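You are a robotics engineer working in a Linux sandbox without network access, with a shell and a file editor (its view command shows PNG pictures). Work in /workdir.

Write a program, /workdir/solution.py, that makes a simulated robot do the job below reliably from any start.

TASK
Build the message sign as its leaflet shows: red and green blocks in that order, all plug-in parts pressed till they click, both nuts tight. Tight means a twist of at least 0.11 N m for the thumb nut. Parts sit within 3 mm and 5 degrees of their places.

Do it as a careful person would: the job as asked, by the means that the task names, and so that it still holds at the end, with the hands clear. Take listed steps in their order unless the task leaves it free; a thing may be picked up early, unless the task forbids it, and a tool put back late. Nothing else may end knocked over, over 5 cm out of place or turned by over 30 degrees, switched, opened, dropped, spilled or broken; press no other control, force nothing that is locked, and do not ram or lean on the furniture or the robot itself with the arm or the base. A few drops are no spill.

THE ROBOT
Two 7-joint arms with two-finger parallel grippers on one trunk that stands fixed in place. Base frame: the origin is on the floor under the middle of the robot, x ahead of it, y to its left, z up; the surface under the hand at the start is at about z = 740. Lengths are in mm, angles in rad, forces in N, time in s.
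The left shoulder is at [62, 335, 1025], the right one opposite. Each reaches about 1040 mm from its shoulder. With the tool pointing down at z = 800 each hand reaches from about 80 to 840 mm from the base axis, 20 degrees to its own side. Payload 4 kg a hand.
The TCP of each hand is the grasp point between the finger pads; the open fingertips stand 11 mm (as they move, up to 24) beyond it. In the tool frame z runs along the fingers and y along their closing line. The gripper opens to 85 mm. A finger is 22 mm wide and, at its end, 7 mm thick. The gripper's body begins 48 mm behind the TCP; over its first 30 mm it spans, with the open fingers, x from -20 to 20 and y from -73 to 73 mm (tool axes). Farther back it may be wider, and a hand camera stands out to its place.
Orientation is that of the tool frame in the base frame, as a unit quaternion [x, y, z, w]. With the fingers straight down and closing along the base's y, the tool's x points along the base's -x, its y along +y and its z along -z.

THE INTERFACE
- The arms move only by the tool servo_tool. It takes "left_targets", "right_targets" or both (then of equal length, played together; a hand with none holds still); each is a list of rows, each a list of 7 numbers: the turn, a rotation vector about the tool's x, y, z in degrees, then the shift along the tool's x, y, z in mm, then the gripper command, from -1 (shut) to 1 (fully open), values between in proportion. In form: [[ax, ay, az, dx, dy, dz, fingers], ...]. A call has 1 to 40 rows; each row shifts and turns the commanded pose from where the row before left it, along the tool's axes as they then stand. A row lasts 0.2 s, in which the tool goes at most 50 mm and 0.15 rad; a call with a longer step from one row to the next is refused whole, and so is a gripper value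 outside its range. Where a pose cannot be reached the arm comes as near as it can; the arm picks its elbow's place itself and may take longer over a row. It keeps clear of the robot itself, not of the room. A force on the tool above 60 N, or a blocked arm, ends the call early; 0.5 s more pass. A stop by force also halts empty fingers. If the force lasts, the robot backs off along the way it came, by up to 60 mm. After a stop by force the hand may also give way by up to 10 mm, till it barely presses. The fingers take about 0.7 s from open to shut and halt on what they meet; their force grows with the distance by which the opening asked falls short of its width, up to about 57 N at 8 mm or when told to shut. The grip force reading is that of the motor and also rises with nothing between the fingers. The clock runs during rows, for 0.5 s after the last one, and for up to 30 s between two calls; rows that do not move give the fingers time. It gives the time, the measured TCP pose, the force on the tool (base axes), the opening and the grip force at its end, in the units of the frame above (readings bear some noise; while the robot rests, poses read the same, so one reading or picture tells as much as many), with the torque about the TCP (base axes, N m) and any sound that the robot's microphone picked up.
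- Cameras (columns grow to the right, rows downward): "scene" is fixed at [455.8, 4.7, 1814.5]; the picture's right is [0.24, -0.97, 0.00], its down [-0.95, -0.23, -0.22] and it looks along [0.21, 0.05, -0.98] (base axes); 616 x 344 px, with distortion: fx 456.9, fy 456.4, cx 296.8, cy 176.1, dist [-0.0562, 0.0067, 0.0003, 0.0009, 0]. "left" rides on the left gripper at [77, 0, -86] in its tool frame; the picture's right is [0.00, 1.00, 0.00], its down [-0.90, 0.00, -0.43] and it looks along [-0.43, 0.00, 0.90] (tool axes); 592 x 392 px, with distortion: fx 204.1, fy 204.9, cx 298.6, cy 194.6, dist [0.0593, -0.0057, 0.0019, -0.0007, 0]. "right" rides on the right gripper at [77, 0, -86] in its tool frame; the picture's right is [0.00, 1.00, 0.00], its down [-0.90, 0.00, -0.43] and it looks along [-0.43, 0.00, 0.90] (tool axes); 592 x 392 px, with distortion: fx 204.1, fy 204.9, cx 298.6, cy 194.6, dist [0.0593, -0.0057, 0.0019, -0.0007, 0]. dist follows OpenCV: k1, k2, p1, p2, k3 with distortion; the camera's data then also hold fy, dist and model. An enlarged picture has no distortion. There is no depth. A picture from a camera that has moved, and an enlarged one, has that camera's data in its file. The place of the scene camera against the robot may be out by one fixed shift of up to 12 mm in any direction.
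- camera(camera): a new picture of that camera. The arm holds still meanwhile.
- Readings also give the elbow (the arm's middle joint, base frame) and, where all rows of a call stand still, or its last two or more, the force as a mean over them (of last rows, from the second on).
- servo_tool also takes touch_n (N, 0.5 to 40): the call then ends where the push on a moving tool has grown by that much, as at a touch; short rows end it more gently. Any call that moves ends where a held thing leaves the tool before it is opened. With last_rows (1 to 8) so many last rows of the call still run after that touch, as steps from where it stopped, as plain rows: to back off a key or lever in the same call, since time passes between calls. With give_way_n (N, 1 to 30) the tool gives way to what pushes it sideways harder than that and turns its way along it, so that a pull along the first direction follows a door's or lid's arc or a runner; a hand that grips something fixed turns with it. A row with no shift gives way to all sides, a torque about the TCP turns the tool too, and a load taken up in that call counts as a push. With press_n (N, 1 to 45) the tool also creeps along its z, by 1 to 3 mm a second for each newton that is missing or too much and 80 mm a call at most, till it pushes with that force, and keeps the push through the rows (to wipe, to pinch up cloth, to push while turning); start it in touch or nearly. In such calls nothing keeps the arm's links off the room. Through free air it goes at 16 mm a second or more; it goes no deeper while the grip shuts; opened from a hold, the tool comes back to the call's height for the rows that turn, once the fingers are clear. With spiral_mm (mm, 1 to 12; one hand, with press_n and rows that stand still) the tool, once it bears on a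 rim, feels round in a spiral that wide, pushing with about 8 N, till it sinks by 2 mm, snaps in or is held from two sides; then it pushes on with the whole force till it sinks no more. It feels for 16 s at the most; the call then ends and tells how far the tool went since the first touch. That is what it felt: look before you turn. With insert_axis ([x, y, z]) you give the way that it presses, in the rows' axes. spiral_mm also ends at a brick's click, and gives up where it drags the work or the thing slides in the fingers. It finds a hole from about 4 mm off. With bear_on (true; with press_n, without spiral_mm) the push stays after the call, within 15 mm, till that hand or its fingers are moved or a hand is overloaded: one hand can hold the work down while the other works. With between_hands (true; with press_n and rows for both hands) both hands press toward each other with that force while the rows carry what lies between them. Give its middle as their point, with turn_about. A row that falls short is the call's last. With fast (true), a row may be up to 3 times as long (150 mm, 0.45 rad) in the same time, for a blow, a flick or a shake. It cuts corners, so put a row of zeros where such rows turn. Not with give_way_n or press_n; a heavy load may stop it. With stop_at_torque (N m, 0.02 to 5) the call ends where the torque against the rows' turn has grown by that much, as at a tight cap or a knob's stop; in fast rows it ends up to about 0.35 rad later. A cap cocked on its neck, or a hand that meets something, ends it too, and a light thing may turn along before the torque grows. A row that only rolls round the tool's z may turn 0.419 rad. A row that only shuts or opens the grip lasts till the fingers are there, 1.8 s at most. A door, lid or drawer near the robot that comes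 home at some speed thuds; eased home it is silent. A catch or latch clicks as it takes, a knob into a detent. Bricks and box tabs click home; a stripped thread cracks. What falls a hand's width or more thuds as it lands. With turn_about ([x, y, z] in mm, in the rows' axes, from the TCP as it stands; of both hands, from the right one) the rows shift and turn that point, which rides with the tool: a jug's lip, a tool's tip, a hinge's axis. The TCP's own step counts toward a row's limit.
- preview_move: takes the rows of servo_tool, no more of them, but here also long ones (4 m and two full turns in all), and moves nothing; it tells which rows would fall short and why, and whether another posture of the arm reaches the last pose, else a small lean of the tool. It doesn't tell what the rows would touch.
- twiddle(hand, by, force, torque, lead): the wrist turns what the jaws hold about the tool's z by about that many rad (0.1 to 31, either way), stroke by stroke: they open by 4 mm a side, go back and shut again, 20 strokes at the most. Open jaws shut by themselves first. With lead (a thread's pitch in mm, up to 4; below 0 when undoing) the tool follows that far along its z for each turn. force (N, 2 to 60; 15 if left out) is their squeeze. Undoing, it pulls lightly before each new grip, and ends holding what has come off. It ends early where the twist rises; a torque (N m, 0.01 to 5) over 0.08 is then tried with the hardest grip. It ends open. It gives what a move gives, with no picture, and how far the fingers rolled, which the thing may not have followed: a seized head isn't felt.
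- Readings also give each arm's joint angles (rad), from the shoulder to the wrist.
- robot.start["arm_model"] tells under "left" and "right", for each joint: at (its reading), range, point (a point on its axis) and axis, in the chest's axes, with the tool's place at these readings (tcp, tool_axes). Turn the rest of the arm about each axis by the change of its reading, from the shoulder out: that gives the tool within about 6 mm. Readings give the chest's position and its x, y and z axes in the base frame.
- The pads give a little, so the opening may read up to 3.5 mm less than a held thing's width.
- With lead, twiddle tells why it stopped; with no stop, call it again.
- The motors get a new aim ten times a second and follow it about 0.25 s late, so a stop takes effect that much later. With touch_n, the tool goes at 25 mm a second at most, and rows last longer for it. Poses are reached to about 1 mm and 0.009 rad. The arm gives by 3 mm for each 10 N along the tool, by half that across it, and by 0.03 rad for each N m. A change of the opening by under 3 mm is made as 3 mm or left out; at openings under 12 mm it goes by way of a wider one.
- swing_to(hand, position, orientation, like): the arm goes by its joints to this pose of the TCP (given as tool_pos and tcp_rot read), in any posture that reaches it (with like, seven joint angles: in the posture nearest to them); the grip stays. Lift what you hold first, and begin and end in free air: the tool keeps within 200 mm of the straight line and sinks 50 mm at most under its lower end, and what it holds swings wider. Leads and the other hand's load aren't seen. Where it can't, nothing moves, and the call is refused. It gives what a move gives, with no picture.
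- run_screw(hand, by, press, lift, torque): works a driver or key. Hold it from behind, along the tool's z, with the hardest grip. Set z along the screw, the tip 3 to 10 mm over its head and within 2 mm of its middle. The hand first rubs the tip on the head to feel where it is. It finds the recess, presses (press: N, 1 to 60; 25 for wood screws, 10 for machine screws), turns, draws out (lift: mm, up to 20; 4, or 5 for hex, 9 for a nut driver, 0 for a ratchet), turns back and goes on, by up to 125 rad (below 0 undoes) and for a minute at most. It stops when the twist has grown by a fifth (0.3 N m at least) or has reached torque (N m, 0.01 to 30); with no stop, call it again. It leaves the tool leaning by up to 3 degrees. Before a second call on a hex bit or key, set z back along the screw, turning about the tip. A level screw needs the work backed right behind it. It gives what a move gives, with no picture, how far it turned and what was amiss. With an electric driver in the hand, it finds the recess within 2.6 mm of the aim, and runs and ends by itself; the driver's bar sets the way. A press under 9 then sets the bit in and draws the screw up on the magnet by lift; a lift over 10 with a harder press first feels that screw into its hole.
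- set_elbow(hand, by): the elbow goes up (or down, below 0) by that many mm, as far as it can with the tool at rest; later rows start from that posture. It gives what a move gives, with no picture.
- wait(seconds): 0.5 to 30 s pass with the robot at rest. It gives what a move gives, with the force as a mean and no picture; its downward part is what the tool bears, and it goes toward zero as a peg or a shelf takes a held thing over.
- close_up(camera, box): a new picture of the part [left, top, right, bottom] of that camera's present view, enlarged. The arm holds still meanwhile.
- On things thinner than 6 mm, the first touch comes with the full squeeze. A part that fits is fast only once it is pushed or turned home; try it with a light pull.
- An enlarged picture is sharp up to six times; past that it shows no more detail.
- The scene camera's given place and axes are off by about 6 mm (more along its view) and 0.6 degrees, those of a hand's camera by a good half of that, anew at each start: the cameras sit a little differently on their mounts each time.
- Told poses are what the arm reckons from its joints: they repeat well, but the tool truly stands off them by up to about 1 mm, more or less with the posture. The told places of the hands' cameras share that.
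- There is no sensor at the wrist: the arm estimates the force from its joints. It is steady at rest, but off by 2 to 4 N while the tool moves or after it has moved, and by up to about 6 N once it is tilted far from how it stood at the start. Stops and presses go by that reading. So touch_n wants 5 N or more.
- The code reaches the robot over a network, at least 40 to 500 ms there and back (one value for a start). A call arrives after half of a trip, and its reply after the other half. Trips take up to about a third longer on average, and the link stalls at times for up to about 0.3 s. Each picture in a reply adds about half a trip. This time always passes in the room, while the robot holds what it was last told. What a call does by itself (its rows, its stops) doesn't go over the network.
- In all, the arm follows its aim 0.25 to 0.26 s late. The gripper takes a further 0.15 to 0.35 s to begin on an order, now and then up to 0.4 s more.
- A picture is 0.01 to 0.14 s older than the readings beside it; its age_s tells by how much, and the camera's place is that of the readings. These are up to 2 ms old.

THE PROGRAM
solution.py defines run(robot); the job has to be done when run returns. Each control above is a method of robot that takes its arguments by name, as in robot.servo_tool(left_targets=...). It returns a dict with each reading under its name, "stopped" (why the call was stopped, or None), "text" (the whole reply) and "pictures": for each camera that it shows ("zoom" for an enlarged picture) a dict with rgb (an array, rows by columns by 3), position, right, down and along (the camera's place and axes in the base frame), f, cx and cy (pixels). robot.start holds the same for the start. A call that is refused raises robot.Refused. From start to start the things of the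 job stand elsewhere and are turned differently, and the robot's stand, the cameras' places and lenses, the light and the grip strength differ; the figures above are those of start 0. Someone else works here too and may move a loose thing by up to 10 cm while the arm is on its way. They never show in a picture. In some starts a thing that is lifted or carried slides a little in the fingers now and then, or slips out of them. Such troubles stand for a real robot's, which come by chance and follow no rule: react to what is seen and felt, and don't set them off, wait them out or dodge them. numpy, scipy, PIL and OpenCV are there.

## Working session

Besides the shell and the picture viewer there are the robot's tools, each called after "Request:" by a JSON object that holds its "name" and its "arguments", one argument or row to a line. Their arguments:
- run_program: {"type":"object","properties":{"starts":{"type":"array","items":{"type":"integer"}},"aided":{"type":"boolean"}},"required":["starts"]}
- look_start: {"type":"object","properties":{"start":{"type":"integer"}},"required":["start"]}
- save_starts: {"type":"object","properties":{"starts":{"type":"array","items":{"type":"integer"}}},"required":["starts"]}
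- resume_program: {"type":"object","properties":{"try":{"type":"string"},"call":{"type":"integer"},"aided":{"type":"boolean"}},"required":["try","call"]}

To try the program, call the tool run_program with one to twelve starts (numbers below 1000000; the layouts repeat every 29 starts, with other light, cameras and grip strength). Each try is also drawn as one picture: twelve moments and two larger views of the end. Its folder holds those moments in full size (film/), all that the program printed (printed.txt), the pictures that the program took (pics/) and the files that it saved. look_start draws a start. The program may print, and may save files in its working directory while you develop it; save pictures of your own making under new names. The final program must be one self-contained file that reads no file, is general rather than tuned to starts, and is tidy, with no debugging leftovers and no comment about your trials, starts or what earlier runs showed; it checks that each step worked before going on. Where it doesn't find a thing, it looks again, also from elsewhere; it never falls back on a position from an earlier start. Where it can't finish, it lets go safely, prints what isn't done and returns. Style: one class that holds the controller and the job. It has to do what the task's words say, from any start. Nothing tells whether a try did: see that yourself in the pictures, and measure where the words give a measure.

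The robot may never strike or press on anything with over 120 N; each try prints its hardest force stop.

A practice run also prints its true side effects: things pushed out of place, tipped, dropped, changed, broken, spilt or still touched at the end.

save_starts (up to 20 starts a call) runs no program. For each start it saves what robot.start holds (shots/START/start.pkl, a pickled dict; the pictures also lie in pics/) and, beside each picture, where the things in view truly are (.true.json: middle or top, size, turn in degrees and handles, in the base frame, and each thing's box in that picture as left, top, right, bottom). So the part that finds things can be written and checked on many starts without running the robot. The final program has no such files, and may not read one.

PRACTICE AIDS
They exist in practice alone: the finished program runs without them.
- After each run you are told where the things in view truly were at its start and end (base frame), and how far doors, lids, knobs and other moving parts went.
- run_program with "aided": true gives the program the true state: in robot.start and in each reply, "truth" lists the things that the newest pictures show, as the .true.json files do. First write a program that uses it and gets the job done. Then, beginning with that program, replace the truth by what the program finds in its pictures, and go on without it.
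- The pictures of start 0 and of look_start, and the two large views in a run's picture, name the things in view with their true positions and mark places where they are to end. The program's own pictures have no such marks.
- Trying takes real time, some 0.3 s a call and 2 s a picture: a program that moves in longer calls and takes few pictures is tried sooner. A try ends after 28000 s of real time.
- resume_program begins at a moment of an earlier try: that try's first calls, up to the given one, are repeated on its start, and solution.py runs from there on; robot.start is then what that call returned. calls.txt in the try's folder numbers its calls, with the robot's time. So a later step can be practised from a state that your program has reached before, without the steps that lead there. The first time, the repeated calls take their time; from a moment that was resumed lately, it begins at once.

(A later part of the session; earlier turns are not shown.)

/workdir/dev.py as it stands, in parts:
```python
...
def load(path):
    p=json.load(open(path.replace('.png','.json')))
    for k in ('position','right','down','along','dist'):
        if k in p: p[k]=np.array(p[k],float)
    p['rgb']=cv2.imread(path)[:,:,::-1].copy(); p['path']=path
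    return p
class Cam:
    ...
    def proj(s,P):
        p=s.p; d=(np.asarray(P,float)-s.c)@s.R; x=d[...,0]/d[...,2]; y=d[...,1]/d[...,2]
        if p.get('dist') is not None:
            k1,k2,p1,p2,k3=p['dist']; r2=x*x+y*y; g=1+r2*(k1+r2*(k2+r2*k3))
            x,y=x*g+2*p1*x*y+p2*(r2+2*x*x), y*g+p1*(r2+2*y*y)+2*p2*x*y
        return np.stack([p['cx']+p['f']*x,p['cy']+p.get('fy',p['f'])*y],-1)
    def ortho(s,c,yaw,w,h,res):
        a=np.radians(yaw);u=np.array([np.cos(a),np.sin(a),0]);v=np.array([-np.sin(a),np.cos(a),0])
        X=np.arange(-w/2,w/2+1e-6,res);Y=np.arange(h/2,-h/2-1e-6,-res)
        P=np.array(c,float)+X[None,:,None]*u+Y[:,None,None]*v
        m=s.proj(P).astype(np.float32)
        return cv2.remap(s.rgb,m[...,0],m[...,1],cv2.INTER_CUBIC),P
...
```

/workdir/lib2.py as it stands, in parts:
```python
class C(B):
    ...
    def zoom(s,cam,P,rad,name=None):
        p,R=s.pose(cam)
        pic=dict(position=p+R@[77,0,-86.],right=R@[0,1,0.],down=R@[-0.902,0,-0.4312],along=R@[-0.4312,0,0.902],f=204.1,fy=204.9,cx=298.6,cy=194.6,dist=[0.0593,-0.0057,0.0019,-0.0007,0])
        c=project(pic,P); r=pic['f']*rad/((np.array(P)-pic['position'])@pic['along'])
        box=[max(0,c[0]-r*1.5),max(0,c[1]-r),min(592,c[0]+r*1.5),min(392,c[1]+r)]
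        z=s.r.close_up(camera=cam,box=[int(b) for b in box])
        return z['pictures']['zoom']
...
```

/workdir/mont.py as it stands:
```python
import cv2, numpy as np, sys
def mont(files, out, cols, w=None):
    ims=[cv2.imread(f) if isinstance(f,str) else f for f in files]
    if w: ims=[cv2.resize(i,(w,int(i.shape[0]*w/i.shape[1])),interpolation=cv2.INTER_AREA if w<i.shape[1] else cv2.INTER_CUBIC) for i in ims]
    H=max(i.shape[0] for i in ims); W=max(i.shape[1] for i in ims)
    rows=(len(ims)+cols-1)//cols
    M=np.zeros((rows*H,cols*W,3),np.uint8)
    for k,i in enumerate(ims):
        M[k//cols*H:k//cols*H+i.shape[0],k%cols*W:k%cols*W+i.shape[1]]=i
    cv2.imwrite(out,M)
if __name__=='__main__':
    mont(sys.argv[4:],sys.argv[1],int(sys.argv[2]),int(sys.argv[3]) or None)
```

Request:
{"name": "run_program", "arguments": {
  "starts": [0,1,2,3,4,5,6,7,8,9,10,11]
}}

```text
start 0: the program ran to its end; ended at 30 s after 14 calls; force stops 0; side effects: none; picture: runs/008_start0/film.png
truly, at the start (base frame, mm): sign back plate middle [665.0, -13.0, 764.0], turned -83.0 degrees; driver board middle [503.0, 236.0, 758.0], turned -92.0 degrees; sign surround middle [488.0, -163.0, 752.0], turned -90.0 degrees; sign window middle [791.0, 254.0, 755.0], turned -100.0 degrees; sign bezel middle [784.0, -171.0, 756.0], turned -90.0 degrees; green dot matrix block middle [595.0, 409.0, 747.0], turned 109.0 degrees; red dot matrix block middle [676.0, 381.0, 747.0], turned -37.0 degrees; red dot matrix block middle [570.0, -224.0, 747.0], turned -148.0 degrees; green dot matrix block middle [603.0, -322.0, 747.0], turned -35.0 degrees; red dot matrix block middle [600.0, 216.0, 747.0], turned -115.0 degrees; red dot matrix block middle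 [631.0, 282.0, 747.0], turned -91.0 degrees; controller card middle [543.0, -418.0, 747.0], turned 74.0 degrees; buzzer middle [548.0, -4.0, 748.0], turned 95.0 degrees; thumb nut middle [854.0, -69.0, 747.0], turned 180.0 degrees; thumb nut middle [692.0, -428.0, 747.0], turned -108.0 degrees; parts rest middle [503.0, 236.0, 747.0], turned -92.0 degrees
truly, at the end (base frame, mm): sign back plate middle [665.0, -13.0, 764.0], turned -83.0 degrees; driver board middle [503.0, 236.0, 758.0], turned -92.0 degrees; sign surround middle [488.0, -163.0, 752.0], turned -90.0 degrees; sign window middle [791.0, 254.0, 755.0], turned -100.0 degrees; sign bezel middle [784.0, -171.0, 756.0], turned -90.0 degrees; green dot matrix block middle [595.0, 409.0, 747.0], turned 109.0 degrees; red dot matrix block middle [676.0, 381.0, 747.0], turned -37.0 degrees; red dot matrix block middle [570.0, -224.0, 747.0], turned -148.0 degrees; green dot matrix block middle [603.0, -322.0, 747.0], turned -35.0 degrees; red dot matrix block middle [600.0, 216.0, 747.0], turned -115.0 degrees; red dot matrix block middle [631.0, 282.0, 747.0], turned -91.0 degrees; controller card middle [543.0, -418.0, 747.0], turned 74.0 degrees; buzzer middle [548.0, -4.0, 748.0], turned 95.0 degrees; thumb nut middle [854.0, -69.0, 747.0], turned 180.0 degrees; thumb nut middle [692.0, -428.0, 747.0], turned -108.0 degrees; power lead middle [619.0, -525.0, 743.0]
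right [ 450.1 -560.3 1009.5] [-0.105, 0.414, 0.644, 1.527, -0.258, 1.29, -0.791] [231.1, -355.0, 1409.0] 60 7.5
left [600.3 373.6 999.4] [0.063, 0.599, 0.271, 1.189, -0.152, 1.379, -1.379] [297.9, 321.1, 1371.0] -86 10.8
left [ 600.1  112.4 1000.5] [0.492, 0.703, 0.248, 0.991, -0.159, 1.468, -1.859] [303.0, 205.9, 1344.9] -112 13.6
left [ 450.7  499.4 1010.4] [-0.093, 0.323, 0.438, 1.613, -0.147, 1.239, -1.014] [194.8, 349.0, 1422.8] -67 19.8
right [ 599.7    7.2 1000.4] [0.7, 0.887, 0.473, 0.663, -0.358, 1.646, -1.983] [314.9, -124.0, 1289.0] 122 23.6
right [ 600.5 -251.2  999.7] [0.4, 0.623, 0.492, 1.185, -0.284, 1.398, -1.508] [291.0, -239.0, 1364.7] 99 27.0
right [ 600.1 -512.3  999.9] [-0.098, 0.686, 0.492, 1.07, -0.312, 1.454, -1.038] [327.0, -362.0, 1347.8] 72 29.6

start 1: the program ran to its end; ended at 31 s after 14 calls; force stops 0; side effects: none; picture: runs/008_start1/film.png
truly, at the start (base frame, mm): sign back plate middle [591.0, -10.0, 764.0], turned 91.0 degrees; driver board middle [415.0, 173.0, 758.0], turned -89.0 degrees; sign surround middle [418.0, -205.0, 752.0], turned -87.0 degrees; sign window middle [689.0, 183.0, 755.0], turned -88.0 degrees; sign bezel middle [697.0, -195.0, 756.0], turned -84.0 degrees; green dot matrix block middle [610.0, 346.0, 747.0], turned 27.0 degrees; red dot matrix block middle [522.0, 249.0, 747.0], turned -91.0 degrees; red dot matrix block middle [579.0, -254.0, 747.0], turned -63.0 degrees; green dot matrix block middle [507.0, -130.0, 747.0], turned -73.0 degrees; red dot matrix block middle [588.0, 269.0, 747.0], turned -3.0 degrees; red dot matrix block middle [506.0, 332.0, 747.0], turned -38.0 degrees; controller card middle [581.0, -468.0, 747.0], turned -169.0 degrees; buzzer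 middle [488.0, -201.0, 748.0], turned -1.0 degrees; thumb nut middle [643.0, -463.0, 747.0], turned -72.0 degrees; thumb nut middle [494.0, -373.0, 747.0], turned -87.0 degrees; parts rest middle [415.0, 173.0, 747.0], turned -89.0 degrees
truly, at the end (base frame, mm): sign back plate middle [591.0, -10.0, 764.0], turned 91.0 degrees; driver board middle [415.0, 173.0, 758.0], turned -89.0 degrees; sign surround middle [418.0, -205.0, 752.0], turned -87.0 degrees; sign window middle [689.0, 183.0, 755.0], turned -88.0 degrees; sign bezel middle [697.0, -195.0, 756.0], turned -84.0 degrees; green dot matrix block middle [610.0, 346.0, 747.0], turned 27.0 degrees; red dot matrix block middle [522.0, 249.0, 747.0], turned -91.0 degrees; red dot matrix block middle [579.0, -254.0, 747.0], turned -63.0 degrees; green dot matrix block middle [507.0, -130.0, 747.0], turned -73.0 degrees; red dot matrix block middle [588.0, 269.0, 747.0], turned -3.0 degrees; red dot matrix block middle [506.0, 332.0, 747.0], turned -38.0 degrees; controller card middle [581.0, -468.0, 747.0], turned -169.0 degrees; buzzer middle [488.0, -201.0, 748.0], turned -1.0 degrees; thumb nut middle [643.0, -463.0, 747.0], turned -72.0 degrees; thumb nut middle [494.0, -373.0, 747.0], turned -87.0 degrees; power plug middle [614.0, -527.0, 747.0], turned -90.0 degrees
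right [ 449.8 -560.2 1010.7] [-0.314, 0.377, 0.321, 1.518, -0.12, 1.265, -0.923] [206.9, -384.1, 1415.0] 60 7.5
left [600.  373.1 999.7] [0.185, 0.618, 0.506, 1.197, -0.286, 1.398, -1.281] [303.0, 290.9, 1366.0] -86 10.9
left [599.9 113.1 999.3] [0.59, 0.719, 0.468, 1.004, -0.297, 1.484, -1.775] [295.0, 179.1, 1339.0] -112 13.6
left [ 450.3  500.4 1010.6] [0.066, 0.349, 0.667, 1.616, -0.222, 1.257, -0.929] [208.1, 326.9, 1419.2] -67 19.6
right [ 600.1    5.8 1000.7] [0.597, 0.873, 0.143, 0.653, -0.108, 1.623, -2.08] [330.1, -152.9, 1294.9] 122 24.0
right [ 600.4 -252.2  999.9] [0.232, 0.602, 0.169, 1.171, -0.094, 1.377, -1.642] [294.0, -280.1, 1371.0] 99 27.5
right [ 600.  -513.1  999.4] [-0.239, 0.665, 0.183, 1.061, -0.112, 1.428, -1.169] [312.0, -397.1, 1354.9] 72 30.4

start 2: the program ran to its end; ended at 30 s after 14 calls; force stops 0; side effects: none; picture: runs/008_start2/film.png
truly, at the start (base frame, mm): sign back plate middle [644.0, 0.0, 764.0], turned -90.0 degrees; driver board middle [466.0, 205.0, 758.0], turned -96.0 degrees; sign surround middle [480.0, -215.0, 752.0], turned -90.0 degrees; sign window middle [728.0, 175.0, 755.0], turned -90.0 degrees; sign bezel middle [732.0, -195.0, 756.0], turned -91.0 degrees; green dot matrix block middle [627.0, 279.0, 747.0], turned -174.0 degrees; red dot matrix block middle [598.0, 342.0, 747.0], turned 55.0 degrees; red dot matrix block middle [413.0, -233.0, 747.0], turned 79.0 degrees; green dot matrix block middle [453.0, -470.0, 747.0], turned 97.0 degrees; red dot matrix block middle [563.0, 225.0, 747.0], turned 1.0 degrees; red dot matrix block middle [631.0, 209.0, 747.0], turned -5.0 degrees; controller card middle [559.0, -336.0, 747.0], turned 83.0 degrees; buzzer middle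 [700.0, -450.0, 748.0], turned 150.0 degrees; thumb nut middle [544.0, -133.0, 747.0], turned -177.0 degrees; thumb nut middle [631.0, -267.0, 747.0], turned -143.0 degrees; parts rest middle [466.0, 205.0, 747.0], turned -96.0 degrees
truly, at the end (base frame, mm): sign back plate middle [644.0, 0.0, 764.0], turned -90.0 degrees; driver board middle [466.0, 205.0, 758.0], turned -96.0 degrees; sign surround middle [480.0, -215.0, 752.0], turned -90.0 degrees; sign window middle [728.0, 175.0, 755.0], turned -90.0 degrees; sign bezel middle [732.0, -195.0, 756.0], turned -91.0 degrees; green dot matrix block middle [627.0, 279.0, 747.0], turned -174.0 degrees; red dot matrix block middle [598.0, 342.0, 747.0], turned 55.0 degrees; red dot matrix block middle [413.0, -233.0, 747.0], turned 79.0 degrees; green dot matrix block middle [453.0, -470.0, 747.0], turned 97.0 degrees; red dot matrix block middle [563.0, 225.0, 747.0], turned 1.0 degrees; red dot matrix block middle [631.0, 209.0, 747.0], turned -5.0 degrees; controller card middle [559.0, -336.0, 747.0], turned 83.0 degrees; buzzer middle [700.0, -450.0, 748.0], turned 150.0 degrees; thumb nut middle [544.0, -133.0, 747.0], turned -177.0 degrees; thumb nut middle [631.0, -267.0, 747.0], turned -143.0 degrees; power plug middle [664.0, -527.0, 747.0], turned -90.0 degrees
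right [ 449.7 -560.4 1010.6] [-0.265, 0.384, 0.4, 1.518, -0.157, 1.272, -0.885] [213.0, -377.9, 1414.0] 60 7.4
left [600.  373.3 999.7] [-0.103, 0.59, -0.035, 1.19, 0.016, 1.36, -1.497] [292.0, 358.9, 1375.0] -86 14.8
left [599.8 112.8 999.1] [0.36, 0.7, -0.051, 0.995, 0.037, 1.449, -1.976] [315.0, 240.0, 1346.9] -112 16.6
left [ 449.6  499.9 1010. ] [-0.33, 0.307, 0.113, 1.611, -0.037, 1.223, -1.119] [179.1, 377.0, 1426.1] -67 20.8
right [ 600.6    6.5 1000.9] [0.627, 0.873, 0.234, 0.656, -0.178, 1.625, -2.054] [325.1, -144.9, 1294.1] 122 24.9
right [ 600.7 -254.6 1000.6] [0.274, 0.602, 0.26, 1.178, -0.15, 1.377, -1.6] [292.0, -271.2, 1371.1] 99 26.9
right [ 599.8 -511.7 1000.3] [-0.185, 0.667, 0.293, 1.068, -0.182, 1.431, -1.126] [315.9, -384.0, 1355.0] 72 29.6

start 3: the program ran to its end; ended at 28 s after 14 calls; force stops 0; side effects: none; picture: runs/008_start3/film.png
truly, at the start (base frame, mm): sign back plate middle [679.0, -19.0, 764.0], turned -93.0 degrees; driver board middle [501.0, 181.0, 758.0], turned -89.0 degrees; sign surround middle [490.0, -225.0, 752.0], turned -86.0 degrees; sign window middle [778.0, 190.0, 755.0], turned -90.0 degrees; sign bezel middle [777.0, -215.0, 756.0], turned -89.0 degrees; green dot matrix block middle [704.0, 281.0, 747.0], turned 80.0 degrees; red dot matrix block middle [575.0, 335.0, 747.0], turned -13.0 degrees; red dot matrix block middle [602.0, -336.0, 747.0], turned 34.0 degrees; green dot matrix block middle [699.0, -404.0, 747.0], turned -7.0 degrees; red dot matrix block middle [652.0, 341.0, 747.0], turned 83.0 degrees; red dot matrix block middle [589.0, 214.0, 747.0], turned 170.0 degrees; controller card middle [569.0, -109.0, 747.0], turned 69.0 degrees; buzzer middle [613.0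, -58.0, 748.0], turned -6.0 degrees; thumb nut middle [620.0, -240.0, 747.0], turned -34.0 degrees; thumb nut middle [924.0, -262.0, 747.0], turned 99.0 degrees; parts rest middle [501.0, 181.0, 747.0], turned -89.0 degrees
truly, at the end (base frame, mm): sign back plate middle [679.0, -19.0, 764.0], turned -93.0 degrees; driver board middle [501.0, 181.0, 758.0], turned -89.0 degrees; sign surround middle [490.0, -225.0, 752.0], turned -86.0 degrees; sign window middle [778.0, 190.0, 755.0], turned -90.0 degrees; sign bezel middle [777.0, -215.0, 756.0], turned -89.0 degrees; green dot matrix block middle [704.0, 281.0, 747.0], turned 80.0 degrees; red dot matrix block middle [575.0, 335.0, 747.0], turned -13.0 degrees; red dot matrix block middle [602.0, -336.0, 747.0], turned 34.0 degrees; green dot matrix block middle [699.0, -404.0, 747.0], turned -7.0 degrees; red dot matrix block middle [652.0, 341.0, 747.0], turned 83.0 degrees; red dot matrix block middle [589.0, 214.0, 747.0], turned 170.0 degrees; controller card middle [569.0, -109.0, 747.0], turned 69.0 degrees; buzzer middle [613.0, -58.0, 748.0], turned -6.0 degrees; thumb nut middle [620.0, -240.0, 747.0], turned -34.0 degrees; thumb nut middle [924.0, -262.0, 747.0], turned 99.0 degrees; power lead middle [619.0, -575.0, 743.0]
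right [ 449.6 -559.7 1009.7] [-0.143, 0.4, 0.576, 1.531, -0.223, 1.276, -0.829] [224.0, -360.1, 1411.1] 60 7.4
left [ 599.5  372.6 1000.2] [2.679, -0.656, 2.482, 1.206, 0.386, 1.403, -1.73] [295.0, 428.0, 1360.0] -85 14.8
left [ 599.5  113.1 1000.2] [3.061, -0.895, 2.014, 1.023, 0.782, 1.613, -2.37] [385.0, 341.8, 1292.0] -112 16.9
left [ 449.8  500.5 1010.4] [1.852, -0.714, 1.656, 1.628, 0.707, 1.466, -1.822] [147.0, 587.0, 1347.0] -66 21.0
right [598.7   8.  999.5] [0.677, 0.88, 0.382, 0.663, -0.284, 1.635, -2.016] [318.0, -131.0, 1290.9] 122 24.3
right [ 599.6 -254.1 1000.2] [0.365, 0.611, 0.429, 1.19, -0.248, 1.386, -1.531] [290.1, -249.1, 1368.1] 99 26.3
right [ 599.9 -512.7 1000.1] [-0.12, 0.681, 0.44, 1.068, -0.278, 1.447, -1.061] [324.0, -368.0, 1350.2] 72 28.2

start 4: the program ran to its end; ended at 23 s after 14 calls; force stops 0; side effects: none; picture: runs/008_start4/film.png
truly, at the start (base frame, mm): sign back plate middle [649.0, -109.0, 764.0], turned -81.0 degrees; driver board middle [525.0, 106.0, 758.0], turned -87.0 degrees; sign surround middle [530.0, -315.0, 752.0], turned -90.0 degrees; sign window middle [805.0, 104.0, 755.0], turned -82.0 degrees; sign bezel middle [796.0, -359.0, 756.0], turned -81.0 degrees; green dot matrix block middle [607.0, 199.0, 747.0], turned -178.0 degrees; red dot matrix block middle [608.0, 112.0, 747.0], turned -109.0 degrees; red dot matrix block middle [627.0, -430.0, 747.0], turned -156.0 degrees; green dot matrix block middle [623.0, -330.0, 747.0], turned -61.0 degrees; red dot matrix block middle [695.0, 115.0, 747.0], turned -108.0 degrees; red dot matrix block middle [683.0, 215.0, 747.0], turned -76.0 degrees; controller card middle [570.0, -582.0, 747.0], turned 7.0 degrees; buzzer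 middle [499.0, -523.0, 748.0], turned 157.0 degrees; thumb nut middle [471.0, -434.0, 747.0], turned -83.0 degrees; thumb nut middle [669.0, -485.0, 747.0], turned -71.0 degrees; buzzer holder middle [690.0, -420.0, 745.0], turned -90.0 degrees
truly, at the end (base frame, mm): sign back plate middle [649.0, -109.0, 764.0], turned -81.0 degrees; driver board middle [525.0, 106.0, 758.0], turned -87.0 degrees; sign surround middle [530.0, -315.0, 752.0], turned -90.0 degrees; sign window middle [805.0, 104.0, 755.0], turned -82.0 degrees; sign bezel middle [796.0, -359.0, 756.0], turned -81.0 degrees; green dot matrix block middle [607.0, 199.0, 747.0], turned -178.0 degrees; red dot matrix block middle [608.0, 112.0, 747.0], turned -109.0 degrees; red dot matrix block middle [627.0, -430.0, 747.0], turned -156.0 degrees; green dot matrix block middle [623.0, -330.0, 747.0], turned -61.0 degrees; red dot matrix block middle [695.0, 115.0, 747.0], turned -108.0 degrees; red dot matrix block middle [683.0, 215.0, 747.0], turned -76.0 degrees; controller card middle [570.0, -582.0, 747.0], turned 7.0 degrees; buzzer middle [499.0, -523.0, 748.0], turned 157.0 degrees; thumb nut middle [471.0, -434.0, 747.0], turned -83.0 degrees; thumb nut middle [669.0, -485.0, 747.0], turned -71.0 degrees; buzzer holder middle [690.0, -420.0, 745.0], turned -90.0 degrees
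right [ 449.5 -559.9 1010.1] [-0.009, 0.44, 0.799, 1.531, -0.326, 1.311, -0.724] [244.0, -339.1, 1403.1] 60 3.0
left [599.8 373.3 999.8] [0.201, 0.616, 0.531, 1.208, -0.3, 1.391, -1.269] [302.0, 287.0, 1366.8] -86 10.5
left [ 600.   112.5 1000.2] [0.604, 0.719, 0.489, 1.007, -0.307, 1.482, -1.763] [292.9, 177.0, 1340.0] -112 12.3
left [ 449.7  500.5 1009.8] [0.08, 0.349, 0.689, 1.621, -0.232, 1.253, -0.92] [207.8, 324.8, 1419.0] -67 16.3
right [600.    6.9 999.7] [0.745, 0.906, 0.644, 0.667, -0.492, 1.67, -1.937] [310.0, -109.0, 1282.2] 122 19.6
right [ 599.2 -253.  1000.3] [0.49, 0.653, 0.693, 1.194, -0.41, 1.429, -1.419] [291.0, -214.0, 1356.9] 99 21.5
right [ 600.6 -512.5 1000. ] [-0.014, 0.721, 0.688, 1.068, -0.438, 1.492, -0.962] [340.0, -341.0, 1338.1] 72 23.4

start 5: the program ran to its end; ended at 27 s after 14 calls; force stops 0; side effects: none; picture: runs/008_start5/film.png
truly, at the start (base frame, mm): sign back plate middle [570.0, 77.0, 764.0], turned -88.0 degrees; driver board middle [444.0, 245.0, 758.0], turned -89.0 degrees; sign surround middle [473.0, -174.0, 752.0], turned -88.0 degrees; sign window middle [719.0, 249.0, 755.0], turned -94.0 degrees; sign bezel middle [733.0, -135.0, 756.0], turned -87.0 degrees; green dot matrix block middle [531.0, 391.0, 747.0], turned -101.0 degrees; red dot matrix block middle [567.0, 296.0, 747.0], turned 107.0 degrees; red dot matrix block middle [679.0, -349.0, 747.0], turned 173.0 degrees; green dot matrix block middle [649.0, -133.0, 747.0], turned -58.0 degrees; red dot matrix block middle [593.0, 378.0, 747.0], turned 89.0 degrees; red dot matrix block middle [631.0, 295.0, 747.0], turned 69.0 degrees; controller card middle [573.0, -266.0, 747.0], turned 17.0 degrees; buzzer middle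 [577.0, -186.0, 748.0], turned -32.0 degrees; thumb nut middle [641.0, -297.0, 747.0], turned 96.0 degrees; thumb nut middle [581.0, -139.0, 747.0], turned 157.0 degrees; parts rest middle [444.0, 245.0, 747.0], turned -89.0 degrees
truly, at the end (base frame, mm): sign back plate middle [570.0, 77.0, 764.0], turned -88.0 degrees; driver board middle [444.0, 245.0, 758.0], turned -89.0 degrees; sign surround middle [473.0, -174.0, 752.0], turned -88.0 degrees; sign window middle [719.0, 249.0, 755.0], turned -94.0 degrees; sign bezel middle [733.0, -135.0, 756.0], turned -87.0 degrees; green dot matrix block middle [531.0, 391.0, 747.0], turned -101.0 degrees; red dot matrix block middle [567.0, 296.0, 747.0], turned 107.0 degrees; red dot matrix block middle [679.0, -349.0, 747.0], turned 173.0 degrees; green dot matrix block middle [649.0, -133.0, 747.0], turned -58.0 degrees; red dot matrix block middle [593.0, 378.0, 747.0], turned 89.0 degrees; red dot matrix block middle [631.0, 295.0, 747.0], turned 69.0 degrees; controller card middle [573.0, -266.0, 747.0], turned 17.0 degrees; buzzer middle [577.0, -186.0, 748.0], turned -32.0 degrees; thumb nut middle [641.0, -297.0, 747.0], turned 96.0 degrees; thumb nut middle [581.0, -139.0, 747.0], turned 157.0 degrees; power plug middle [664.0, -523.0, 747.0], turned -90.0 degrees
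right [ 450.1 -560.3 1010.3] [0.021, 0.454, 0.85, 1.529, -0.349, 1.321, -0.703] [249.0, -333.9, 1401.0] 60 7.5
left [600.3 373.1 999.5] [0.182, 0.616, 0.494, 1.199, -0.279, 1.393, -1.286] [303.0, 292.0, 1367.0] -86 10.6
left [600.  112.2 999.8] [0.588, 0.717, 0.456, 1.004, -0.288, 1.48, -1.78] [295.0, 181.0, 1339.8] -112 12.8
left [ 450.9  499.5 1010.5] [0.063, 0.347, 0.661, 1.614, -0.225, 1.257, -0.925] [207.2, 327.8, 1418.9] -67 18.3
right [599.2   7.  998.6] [0.766, 0.913, 0.716, 0.674, -0.548, 1.679, -1.909] [307.1, -102.0, 1279.0] 122 22.0
right [ 599.5 -253.1  999.8] [0.52, 0.667, 0.759, 1.194, -0.449, 1.442, -1.388] [291.7, -204.9, 1353.1] 99 24.2
right [ 600.4 -512.2 1000.3] [0.007, 0.728, 0.74, 1.072, -0.469, 1.499, -0.939] [343.0, -335.2, 1336.0] 72 26.5

start 6: the program ran to its end; ended at 33 s after 14 calls; force stops 0; side effects: none; picture: runs/008_start6/film.png
truly, at the start (base frame, mm): sign back plate middle [538.0, -100.0, 764.0], turned -85.0 degrees; driver board middle [423.0, 68.0, 758.0], turned -81.0 degrees; sign surround middle [394.0, -294.0, 752.0], turned -97.0 degrees; sign window middle [748.0, 109.0, 755.0], turned -94.0 degrees; sign bezel middle [678.0, -285.0, 756.0], turned -88.0 degrees; green dot matrix block middle [521.0, 174.0, 747.0], turned -32.0 degrees; red dot matrix block middle [560.0, 288.0, 747.0], turned -139.0 degrees; red dot matrix block middle [570.0, -424.0, 747.0], turned -108.0 degrees; green dot matrix block middle [497.0, -402.0, 747.0], turned 121.0 degrees; red dot matrix block middle [658.0, 92.0, 747.0], turned 11.0 degrees; red dot matrix block middle [413.0, 323.0, 747.0], turned -49.0 degrees; controller card middle [658.0, -59.0, 747.0], turned -145.0 degrees; buzzer middle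 [610.0, -277.0, 748.0], turned -124.0 degrees; thumb nut middle [599.0, -486.0, 747.0], turned -8.0 degrees; thumb nut middle [408.0, -507.0, 747.0], turned -18.0 degrees; parts rest middle [423.0, 68.0, 747.0], turned -81.0 degrees
truly, at the end (base frame, mm): sign back plate middle [538.0, -100.0, 764.0], turned -85.0 degrees; driver board middle [423.0, 68.0, 758.0], turned -81.0 degrees; sign surround middle [394.0, -294.0, 752.0], turned -97.0 degrees; sign window middle [748.0, 109.0, 755.0], turned -94.0 degrees; sign bezel middle [678.0, -285.0, 756.0], turned -88.0 degrees; green dot matrix block middle [521.0, 174.0, 747.0], turned -32.0 degrees; red dot matrix block middle [560.0, 288.0, 747.0], turned -139.0 degrees; red dot matrix block middle [570.0, -424.0, 747.0], turned -108.0 degrees; green dot matrix block middle [497.0, -402.0, 747.0], turned 121.0 degrees; red dot matrix block middle [658.0, 92.0, 747.0], turned 11.0 degrees; red dot matrix block middle [413.0, 323.0, 747.0], turned -49.0 degrees; controller card middle [658.0, -59.0, 747.0], turned -145.0 degrees; buzzer middle [610.0, -277.0, 748.0], turned -124.0 degrees; thumb nut middle [599.0, -486.0, 747.0], turned -8.0 degrees; thumb nut middle [408.0, -507.0, 747.0], turned -18.0 degrees; power plug middle [614.0, -577.0, 747.0], turned -90.0 degrees
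right [ 451.  -560.3 1009.7] [-0.569, 0.382, -0.045, 1.501, 0.014, 1.264, -1.052] [189.1, -418.9, 1414.8] 60 7.4
left [599.6 373.5 999.6] [-0.101, 0.59, -0.031, 1.192, 0.017, 1.361, -1.497] [292.1, 359.0, 1375.1] -86 15.0
left [ 599.9  114.3 1000.7] [0.353, 0.696, -0.054, 0.995, 0.035, 1.452, -1.969] [315.0, 242.0, 1348.0] -112 18.0
left [ 450.   499.7 1010.1] [-0.328, 0.309, 0.115, 1.606, -0.037, 1.227, -1.122] [179.9, 376.8, 1425.1] -67 24.2
right [598.9   7.6 998.9] [0.511, 0.88, -0.157, 0.653, 0.122, 1.616, -2.176] [344.9, -176.1, 1294.0] 122 27.9
right [ 600.  -253.2  999.8] [0.047, 0.607, -0.169, 1.171, 0.094, 1.368, -1.775] [298.9, -323.9, 1370.9] 99 30.1
right [ 599.9 -512.8  999.8] [-0.394, 0.672, -0.133, 1.051, 0.079, 1.424, -1.29] [299.1, -435.0, 1355.2] 72 32.4

start 7: the program ran to its end; ended at 32 s after 14 calls; force stops 0; side effects: none; picture: runs/008_start7/film.png
truly, at the start (base frame, mm): sign back plate middle [653.0, 20.0, 764.0], turned 80.0 degrees; driver board middle [520.0, 204.0, 758.0], turned -92.0 degrees; sign surround middle [520.0, -186.0, 752.0], turned -85.0 degrees; sign window middle [808.0, 233.0, 755.0], turned -79.0 degrees; sign bezel middle [778.0, -165.0, 756.0], turned -90.0 degrees; green dot matrix block middle [699.0, 286.0, 747.0], turned 159.0 degrees; red dot matrix block middle [616.0, 302.0, 747.0], turned -79.0 degrees; red dot matrix block middle [562.0, -419.0, 747.0], turned 52.0 degrees; green dot matrix block middle [889.0, -200.0, 747.0], turned 159.0 degrees; red dot matrix block middle [702.0, 362.0, 747.0], turned -73.0 degrees; red dot matrix block middle [638.0, 397.0, 747.0], turned -19.0 degrees; controller card middle [721.0, -385.0, 747.0], turned 146.0 degrees; buzzer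 middle [644.0, -218.0, 748.0], turned 101.0 degrees; thumb nut middle [721.0, -330.0, 747.0], turned -18.0 degrees; thumb nut middle [628.0, -295.0, 747.0], turned -137.0 degrees; parts rest middle [520.0, 204.0, 747.0], turned -92.0 degrees
truly, at the end (base frame, mm): sign back plate middle [653.0, 20.0, 764.0], turned 80.0 degrees; driver board middle [520.0, 204.0, 758.0], turned -92.0 degrees; sign surround middle [520.0, -186.0, 752.0], turned -85.0 degrees; sign window middle [808.0, 233.0, 755.0], turned -79.0 degrees; sign bezel middle [778.0, -165.0, 756.0], turned -90.0 degrees; green dot matrix block middle [699.0, 286.0, 747.0], turned 159.0 degrees; red dot matrix block middle [616.0, 302.0, 747.0], turned -79.0 degrees; red dot matrix block middle [562.0, -419.0, 747.0], turned 52.0 degrees; green dot matrix block middle [889.0, -200.0, 747.0], turned 159.0 degrees; red dot matrix block middle [702.0, 362.0, 747.0], turned -73.0 degrees; red dot matrix block middle [638.0, 397.0, 747.0], turned -19.0 degrees; controller card middle [721.0, -385.0, 747.0], turned 146.0 degrees; buzzer middle [644.0, -218.0, 748.0], turned 101.0 degrees; thumb nut middle [721.0, -330.0, 747.0], turned -18.0 degrees; thumb nut middle [628.0, -295.0, 747.0], turned -137.0 degrees; power lead middle [619.0, -525.0, 743.0]
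right [ 450.8 -560.2 1010.6] [-0.044, 0.429, 0.738, 1.527, -0.297, 1.302, -0.756] [237.8, -345.0, 1405.9] 60 7.4
left [599.8 372.9 999.8] [-0.017, 0.59, 0.119, 1.19, -0.068, 1.368, -1.436] [295.0, 339.9, 1374.0] -86 14.9
left [ 600.   113.  1000.1] [0.419, 0.698, 0.082, 0.99, -0.051, 1.459, -1.92] [310.1, 225.0, 1347.0] -112 17.1
left [ 449.1  500.3 1010.4] [-0.209, 0.312, 0.283, 1.609, -0.096, 1.234, -1.058] [187.2, 363.1, 1425.1] -67 21.8
right [ 600.6    6.8 1000.4] [0.726, 0.895, 0.579, 0.667, -0.445, 1.658, -1.948] [311.8, -115.1, 1285.0] 122 26.1
right [ 600.5 -251.   999.4] [0.466, 0.644, 0.628, 1.187, -0.365, 1.417, -1.45] [290.9, -221.2, 1358.9] 99 29.0
right [ 600.6 -512.   999.3] [-0.03, 0.709, 0.641, 1.072, -0.403, 1.477, -0.984] [336.9, -344.8, 1342.0] 72 31.3

start 8: the program ran to its end; ended at 34 s after 14 calls; force stops 0; side effects: none; picture: runs/008_start8/film.png
truly, at the start (base frame, mm): sign back plate middle [614.0, -93.0, 764.0], turned -90.0 degrees; driver board middle [507.0, 94.0, 758.0], turned -94.0 degrees; sign surround middle [530.0, -315.0, 752.0], turned -90.0 degrees; sign window middle [784.0, 50.0, 755.0], turned -83.0 degrees; sign bezel middle [776.0, -351.0, 756.0], turned -94.0 degrees; green dot matrix block middle [688.0, 172.0, 747.0], turned -103.0 degrees; red dot matrix block middle [611.0, 152.0, 747.0], turned 137.0 degrees; red dot matrix block middle [796.0, -560.0, 747.0], turned -4.0 degrees; green dot matrix block middle [623.0, -351.0, 747.0], turned -56.0 degrees; red dot matrix block middle [589.0, 249.0, 747.0], turned -100.0 degrees; red dot matrix block middle [682.0, 105.0, 747.0], turned -95.0 degrees; controller card middle [636.0, -486.0, 747.0], turned -66.0 degrees; buzzer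 middle [469.0, -287.0, 748.0], turned -29.0 degrees; thumb nut middle [858.0, -356.0, 747.0], turned -37.0 degrees; thumb nut middle [578.0, -556.0, 747.0], turned -163.0 degrees; parts rest middle [507.0, 94.0, 747.0], turned -94.0 degrees
truly, at the end (base frame, mm): sign back plate middle [614.0, -93.0, 764.0], turned -90.0 degrees; driver board middle [507.0, 94.0, 758.0], turned -94.0 degrees; sign surround middle [530.0, -315.0, 752.0], turned -90.0 degrees; sign window middle [784.0, 50.0, 755.0], turned -83.0 degrees; sign bezel middle [776.0, -351.0, 756.0], turned -94.0 degrees; green dot matrix block middle [688.0, 172.0, 747.0], turned -103.0 degrees; red dot matrix block middle [611.0, 152.0, 747.0], turned 137.0 degrees; red dot matrix block middle [796.0, -560.0, 747.0], turned -4.0 degrees; green dot matrix block middle [623.0, -351.0, 747.0], turned -56.0 degrees; red dot matrix block middle [589.0, 249.0, 747.0], turned -100.0 degrees; red dot matrix block middle [682.0, 105.0, 747.0], turned -95.0 degrees; controller card middle [636.0, -486.0, 747.0], turned -66.0 degrees; buzzer middle [469.0, -287.0, 748.0], turned -29.0 degrees; thumb nut middle [858.0, -356.0, 747.0], turned -37.0 degrees; thumb nut middle [578.0, -556.0, 747.0], turned -163.0 degrees; buzzer holder middle [690.0, -420.0, 745.0], turned -90.0 degrees
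right [ 449.3 -559.9 1010.2] [-0.325, 0.375, 0.311, 1.52, -0.124, 1.265, -0.92] [206.0, -385.0, 1415.0] 60 7.4
left [ 600.1  372.4 1000.2] [0.14, 0.604, 0.415, 1.203, -0.241, 1.382, -1.319] [299.0, 301.9, 1370.0] -86 14.9
left [600.2 114.4 999.8] [0.55, 0.705, 0.38, 1.009, -0.246, 1.466, -1.799] [297.1, 192.1, 1344.0] -112 17.9
left [ 449.6  501.2 1010.3] [-0.012, 0.332, 0.56, 1.618, -0.19, 1.244, -0.965] [200.0, 338.0, 1422.0] -67 23.3
right [ 600.6    6.4 1000.4] [0.595, 0.871, 0.133, 0.656, -0.101, 1.618, -2.082] [330.0, -154.1, 1295.0] 122 27.5
right [ 600.3 -251.2  999.4] [0.227, 0.6, 0.159, 1.176, -0.093, 1.372, -1.646] [292.9, -281.9, 1372.1] 99 30.5
right [ 600.1 -512.3 1000.1] [-0.244, 0.661, 0.175, 1.065, -0.11, 1.424, -1.171] [310.1, -398.1, 1356.0] 72 33.4

start 9: the program ran to its end; ended at 30 s after 14 calls; force stops 0; side effects: none; picture: runs/008_start9/film.png
truly, at the start (base frame, mm): sign back plate middle [600.0, -137.0, 764.0], turned -90.0 degrees; driver board middle [480.0, 102.0, 758.0], turned -96.0 degrees; sign surround middle [499.0, -284.0, 752.0], turned -87.0 degrees; sign window middle [728.0, 75.0, 755.0], turned -90.0 degrees; sign bezel middle [735.0, -287.0, 756.0], turned -90.0 degrees; green dot matrix block middle [625.0, 75.0, 747.0], turned -111.0 degrees; red dot matrix block middle [576.0, 148.0, 747.0], turned -136.0 degrees; red dot matrix block middle [580.0, -432.0, 747.0], turned -154.0 degrees; green dot matrix block middle [517.0, -536.0, 747.0], turned -162.0 degrees; red dot matrix block middle [830.0, 156.0, 747.0], turned -109.0 degrees; red dot matrix block middle [636.0, 229.0, 747.0], turned 100.0 degrees; controller card middle [421.0, -305.0, 747.0], turned -84.0 degrees; buzzer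 middle [626.0, -503.0, 748.0], turned 2.0 degrees; thumb nut middle [695.0, -532.0, 747.0], turned 144.0 degrees; thumb nut middle [810.0, -403.0, 747.0], turned 116.0 degrees; parts rest middle [480.0, 102.0, 747.0], turned -96.0 degrees
truly, at the end (base frame, mm): sign back plate middle [600.0, -137.0, 764.0], turned -90.0 degrees; driver board middle [480.0, 102.0, 758.0], turned -96.0 degrees; sign surround middle [499.0, -284.0, 752.0], turned -87.0 degrees; sign window middle [728.0, 75.0, 755.0], turned -90.0 degrees; sign bezel middle [735.0, -287.0, 756.0], turned -90.0 degrees; green dot matrix block middle [625.0, 75.0, 747.0], turned -111.0 degrees; red dot matrix block middle [576.0, 148.0, 747.0], turned -136.0 degrees; red dot matrix block middle [580.0, -432.0, 747.0], turned -154.0 degrees; green dot matrix block middle [517.0, -536.0, 747.0], turned -162.0 degrees; red dot matrix block middle [830.0, 156.0, 747.0], turned -109.0 degrees; red dot matrix block middle [636.0, 229.0, 747.0], turned 100.0 degrees; controller card middle [421.0, -305.0, 747.0], turned -84.0 degrees; buzzer middle [626.0, -503.0, 748.0], turned 2.0 degrees; thumb nut middle [695.0, -532.0, 747.0], turned 144.0 degrees; thumb nut middle [810.0, -403.0, 747.0], turned 116.0 degrees; buzzer holder middle [640.0, -420.0, 745.0], turned -90.0 degrees
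right [ 449.6 -559.9 1010.3] [-0.426, 0.372, 0.161, 1.517, -0.063, 1.258, -0.981] [197.9, -398.0, 1417.2] 60 7.4
left [600.4 373.1 999.9] [0.201, 0.623, 0.536, 1.196, -0.305, 1.405, -1.269] [305.0, 286.9, 1365.1] -86 14.8
left [599.7 112.  999.4] [0.604, 0.723, 0.496, 1.002, -0.316, 1.487, -1.763] [293.9, 175.9, 1337.9] -112 16.8
left [ 450.2  499.5 1009.8] [0.082, 0.351, 0.688, 1.62, -0.232, 1.255, -0.916] [209.1, 324.9, 1419.2] -67 21.7
right [599.8   7.3 999.1] [0.564, 0.876, 0.021, 0.648, -0.012, 1.621, -2.124] [336.1, -162.0, 1294.0] 122 25.1
right [ 600.  -251.4  999.8] [0.148, 0.599, 0.014, 1.173, -0.007, 1.368, -1.707] [294.9, -300.1, 1372.0] 99 27.8
right [ 599.4 -512.6  999.9] [-0.295, 0.661, 0.072, 1.061, -0.047, 1.422, -1.213] [305.9, -410.0, 1356.9] 72 29.9

start 10: the program ran to its end; ended at 30 s after 14 calls; force stops 0; side effects: none; picture: runs/008_start10/film.png
truly, at the start (base frame, mm): sign back plate middle [740.0, -92.0, 764.0], turned -90.0 degrees; driver board middle [580.0, 126.0, 758.0], turned -101.0 degrees; sign surround middle [558.0, -307.0, 752.0], turned -96.0 degrees; sign window middle [828.0, 125.0, 755.0], turned -90.0 degrees; sign bezel middle [828.0, -265.0, 756.0], turned -90.0 degrees; green dot matrix block middle [731.0, 218.0, 747.0], turned -170.0 degrees; red dot matrix block middle [738.0, 134.0, 747.0], turned -44.0 degrees; red dot matrix block middle [734.0, -426.0, 747.0], turned 98.0 degrees; green dot matrix block middle [735.0, -316.0, 747.0], turned -72.0 degrees; red dot matrix block middle [755.0, 321.0, 747.0], turned 72.0 degrees; red dot matrix block middle [679.0, 314.0, 747.0], turned -73.0 degrees; controller card middle [725.0, -528.0, 747.0], turned 85.0 degrees; buzzer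 middle [527.0, -91.0, 748.0], turned -47.0 degrees; thumb nut middle [542.0, -534.0, 747.0], turned -180.0 degrees; thumb nut middle [654.0, -231.0, 747.0], turned 113.0 degrees; parts rest middle [580.0, 126.0, 747.0], turned -101.0 degrees
truly, at the end (base frame, mm): sign back plate middle [740.0, -92.0, 764.0], turned -90.0 degrees; driver board middle [580.0, 126.0, 758.0], turned -101.0 degrees; sign surround middle [558.0, -307.0, 752.0], turned -96.0 degrees; sign window middle [828.0, 125.0, 755.0], turned -90.0 degrees; sign bezel middle [828.0, -265.0, 756.0], turned -90.0 degrees; green dot matrix block middle [731.0, 218.0, 747.0], turned -170.0 degrees; red dot matrix block middle [738.0, 134.0, 747.0], turned -44.0 degrees; red dot matrix block middle [734.0, -426.0, 747.0], turned 98.0 degrees; green dot matrix block middle [735.0, -316.0, 747.0], turned -72.0 degrees; red dot matrix block middle [755.0, 321.0, 747.0], turned 72.0 degrees; red dot matrix block middle [679.0, 314.0, 747.0], turned -73.0 degrees; controller card middle [725.0, -528.0, 747.0], turned 85.0 degrees; buzzer middle [527.0, -91.0, 748.0], turned -47.0 degrees; thumb nut middle [542.0, -534.0, 747.0], turned -180.0 degrees; thumb nut middle [654.0, -231.0, 747.0], turned 113.0 degrees; power lead middle [669.0, -625.0, 743.0]
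right [ 449.6 -559.8 1009.9] [-0.253, 0.382, 0.407, 1.524, -0.154, 1.267, -0.89] [213.1, -375.9, 1414.1] 60 7.3
left [ 600.1  373.3 1000.4] [0.127, 0.604, 0.396, 1.196, -0.229, 1.386, -1.326] [300.0, 304.8, 1370.2] -86 14.7
left [ 600.   112.1 1000.6] [0.545, 0.705, 0.363, 1.004, -0.234, 1.47, -1.81] [297.9, 193.2, 1344.0] -112 16.6
left [ 450.5  499.5 1010.1] [-0.019, 0.332, 0.543, 1.616, -0.182, 1.244, -0.972] [199.9, 338.8, 1422.0] -67 21.4
right [ 600.9    5.6 1000.6] [0.625, 0.878, 0.241, 0.646, -0.183, 1.635, -2.051] [327.2, -144.9, 1291.9] 122 25.5
right [ 600.5 -251.2 1000. ] [0.284, 0.606, 0.267, 1.173, -0.15, 1.382, -1.604] [293.2, -267.9, 1369.9] 99 28.2
right [ 599.9 -512.2  999.9] [-0.185, 0.668, 0.298, 1.066, -0.185, 1.433, -1.122] [317.0, -384.0, 1354.0] 72 30.2

start 11: the program ran to its end; ended at 32 s after 14 calls; force stops 0; side effects: none; picture: runs/008_start11/film.png
truly, at the start (base frame, mm): sign back plate middle [530.0, -132.0, 764.0], turned -87.0 degrees; driver board middle [421.0, 121.0, 758.0], turned -90.0 degrees; sign surround middle [435.0, -294.0, 752.0], turned -90.0 degrees; sign window middle [688.0, 55.0, 755.0], turned -95.0 degrees; sign bezel middle [678.0, -315.0, 756.0], turned -90.0 degrees; green dot matrix block middle [518.0, 235.0, 747.0], turned 126.0 degrees; red dot matrix block middle [514.0, 117.0, 747.0], turned -94.0 degrees; red dot matrix block middle [548.0, -353.0, 747.0], turned -95.0 degrees; green dot matrix block middle [455.0, -566.0, 747.0], turned 179.0 degrees; red dot matrix block middle [607.0, 166.0, 747.0], turned 5.0 degrees; red dot matrix block middle [594.0, 99.0, 747.0], turned -167.0 degrees; controller card middle [603.0, -339.0, 747.0], turned 154.0 degrees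; buzzer middle [751.0, -395.0, 748.0], turned 118.0 degrees; thumb nut middle [369.0, -412.0, 747.0], turned -164.0 degrees; thumb nut middle [507.0, -453.0, 747.0], turned 83.0 degrees; parts rest middle [678.0, -315.0, 747.0], turned -90.0 degrees
truly, at the end (base frame, mm): sign back plate middle [530.0, -132.0, 764.0], turned -87.0 degrees; driver board middle [421.0, 121.0, 758.0], turned -90.0 degrees; sign surround middle [435.0, -294.0, 752.0], turned -90.0 degrees; sign window middle [688.0, 55.0, 755.0], turned -95.0 degrees; sign bezel middle [678.0, -315.0, 756.0], turned -90.0 degrees; green dot matrix block middle [518.0, 235.0, 747.0], turned 126.0 degrees; red dot matrix block middle [514.0, 117.0, 747.0], turned -94.0 degrees; red dot matrix block middle [548.0, -353.0, 747.0], turned -95.0 degrees; green dot matrix block middle [455.0, -566.0, 747.0], turned 179.0 degrees; red dot matrix block middle [607.0, 166.0, 747.0], turned 5.0 degrees; red dot matrix block middle [594.0, 99.0, 747.0], turned -167.0 degrees; controller card middle [603.0, -339.0, 747.0], turned 154.0 degrees; buzzer middle [751.0, -395.0, 748.0], turned 118.0 degrees; thumb nut middle [369.0, -412.0, 747.0], turned -164.0 degrees; thumb nut middle [507.0, -453.0, 747.0], turned 83.0 degrees; buzzer holder middle [590.0, -420.0, 745.0], turned -90.0 degrees
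right [ 450.3 -560.  1009.4] [-0.557, 0.377, -0.031, 1.508, 0.012, 1.26, -1.051] [188.9, -416.2, 1416.0] 60 7.4
left [ 599.1  373.7 1000.3] [0.216, 0.62, 0.565, 1.211, -0.323, 1.396, -1.258] [303.1, 283.1, 1364.9] -86 14.9
left [ 600.6  114.2 1000.2] [0.611, 0.719, 0.52, 1.014, -0.335, 1.48, -1.747] [292.9, 175.0, 1339.0] -112 17.7
left [ 449.7  499.3 1009.8] [0.091, 0.349, 0.7, 1.625, -0.237, 1.251, -0.916] [208.0, 323.0, 1418.9] -67 23.6
right [599.8   7.1 999.1] [0.517, 0.885, -0.143, 0.641, 0.113, 1.627, -2.173] [345.1, -173.9, 1292.1] 122 27.0
right [ 600.5 -251.8  999. ] [0.059, 0.613, -0.157, 1.162, 0.093, 1.375, -1.777] [300.8, -321.1, 1370.0] 99 29.9
right [ 599.9 -513.   999.3] [-0.401, 0.675, -0.155, 1.047, 0.098, 1.428, -1.304] [299.0, -438.0, 1354.0] 72 32.1
```

```bash
cd /workdir; python3 - <<'E'
import pickle,numpy as np
for s in range(29):
    d=pickle.load(open(f'shots/{s}/start.pkl','rb'))
    L,R=np.array(d['left_joint angles']),np.array(d['right_joint angles'])
    if L[1]<0.1 or R[1]<0.1 or abs(L[2])>1.1 or abs(R[2])>1.1 or abs(L[4])>1 or abs(R[4])>1: print(s,L,R,d['left_tool_pos'],d['right_tool_pos'])
from dev import *
from mont import mont
ims=[]
for s in (0,3,6,9):
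    fs=sorted(glob.glob(f'runs/008_start{s}/pics/*zoom.png'))
    acc=None
    for k,f in enumerate(fs):
        if k==2: continue
        c=Cam(load(f)); im,P=c.ortho([650,-60,748],-90,1260,740,2.0)
        px=c.proj(P); ok=(px[...,0]>0)&(px[...,0]<591)&(px[...,1]>0)&(px[...,1]<310)
        d=np.where(ok,np.linalg.norm(P-c.c,axis=2),1e9)
        if acc is None: acc,best=im.copy(),d
        else: acc[d<best]=im[d<best]; best=np.minimum(best,d)
    ims+= [acc[:,:,::-1],fs[2]]
mont(ims,'tmp/a.png',2)
E
```

```text
2 [-0.393  0.691 -1.257  1.424  0.654  1.487  2.299] [ 0.052  0.37  -0.644  1.428  0.222  1.415  2.443] [504.7, 201.9, 1021.1] [442.8, -124.0, 1061.6]
3 [ 2.119 -0.745  1.333  1.689  0.721  1.641  2.335] [ 0.216  0.367 -0.457  1.347  0.159  1.464  2.477] [428.9, 334.6, 1055.6] [447.7, -105.8, 1077.0]
4 [ 0.155  0.405 -0.572  1.405  0.218  1.396  2.416] [ 0.476  0.745  1.152  1.344 -0.674  1.468 -2.51 ] [448.2, 100.1, 1049.9] [576.8, -385.6, 983.9]
6 [-0.49   0.677 -1.274  1.525  0.651  1.421  2.323] [-0.504  0.525 -1.169  1.408  0.482  1.517  2.503] [492.9, 229.4, 1004.1] [484.8, -245.8, 1068.3]
11 [ 0.023  0.553 -0.565  1.401  0.3    1.274  2.534] [-0.457  0.787 -1.141  1.358  0.709  1.429  2.487] [521.3, 154.3, 984.6] [563.9, -273.3, 976.5]
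12 [-0.951  0.654 -1.679  1.58   0.651  1.63   2.429] [ 0.042  0.576 -0.621  1.314  0.33   1.354  2.487] [429.7, 332.4, 1075.6] [525.8, -134.9, 1004.9]
13 [-0.197  0.459 -0.686  1.489  0.297  1.299  2.623] [-0.48   0.539 -1.138  1.45   0.489  1.459  2.485] [498.4, 216.6, 1011.5] [487.6, -240.3, 1047.6]
17 [ 0.583  0.419  1.147  1.447 -0.38   1.517 -2.592] [ 0.164  0.407 -0.539  1.461  0.208  1.333  2.426] [483.6, 399.5, 1078.4] [447.9, -103.6, 1030.1]
18 [ 1.965 -0.628  1.326  1.658  0.609  1.641  2.496] [ 0.789  0.379 -0.016  1.501  0.005  1.26   2.335] [410.3, 357.3, 1085.2] [376.3, -2.7, 1010.7]
19 [-0.047  0.342 -0.375  1.429  0.124  1.393  2.812] [-0.552  0.375 -1.258  1.566  0.361  1.463  2.417] [489.6, 235.1, 1058.3] [412.0, -204.4, 1077.5]
20 [ 2.327 -0.829  1.403  1.662  0.815  1.63   2.204] [ 0.152  0.36  -0.532  1.346  0.18   1.485  2.471] [460.0, 289.6, 1027.8] [445.2, -114.4, 1084.8]
21 [-0.874  0.679 -1.618  1.607  0.677  1.571  2.382] [ 0.066  0.593 -0.586  1.346  0.326  1.297  2.48 ] [442.0, 316.3, 1051.5] [527.7, -129.4, 983.5]
22 [-0.59   0.487 -1.449  1.56   0.485  1.524  2.279] [-0.391  0.569 -1.089  1.435  0.503  1.435  2.445] [411.8, 202.7, 1077.8] [497.8, -217.7, 1034.0]
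25 [-0.805  0.562 -1.386  1.632  0.56   1.419  2.498] [-0.169  0.572 -0.827  1.424  0.422  1.33   2.463] [450.6, 304.2, 1030.8] [513.6, -177.9, 999.0]
26 [-0.545  0.52  -1.121  1.552  0.473  1.37   2.522] [-0.346  0.4    0.386  1.307 -0.147  1.464 -2.423] [477.4, 258.9, 1023.6] [453.2, -592.6, 1067.1]
27 [ 2.037 -0.705  1.292  1.665  0.675  1.676  2.398] [ 0.592  0.271 -0.175  1.511  0.047  1.361  2.375] [416.4, 350.0, 1077.1] [372.0, -53.5, 1056.8]
```

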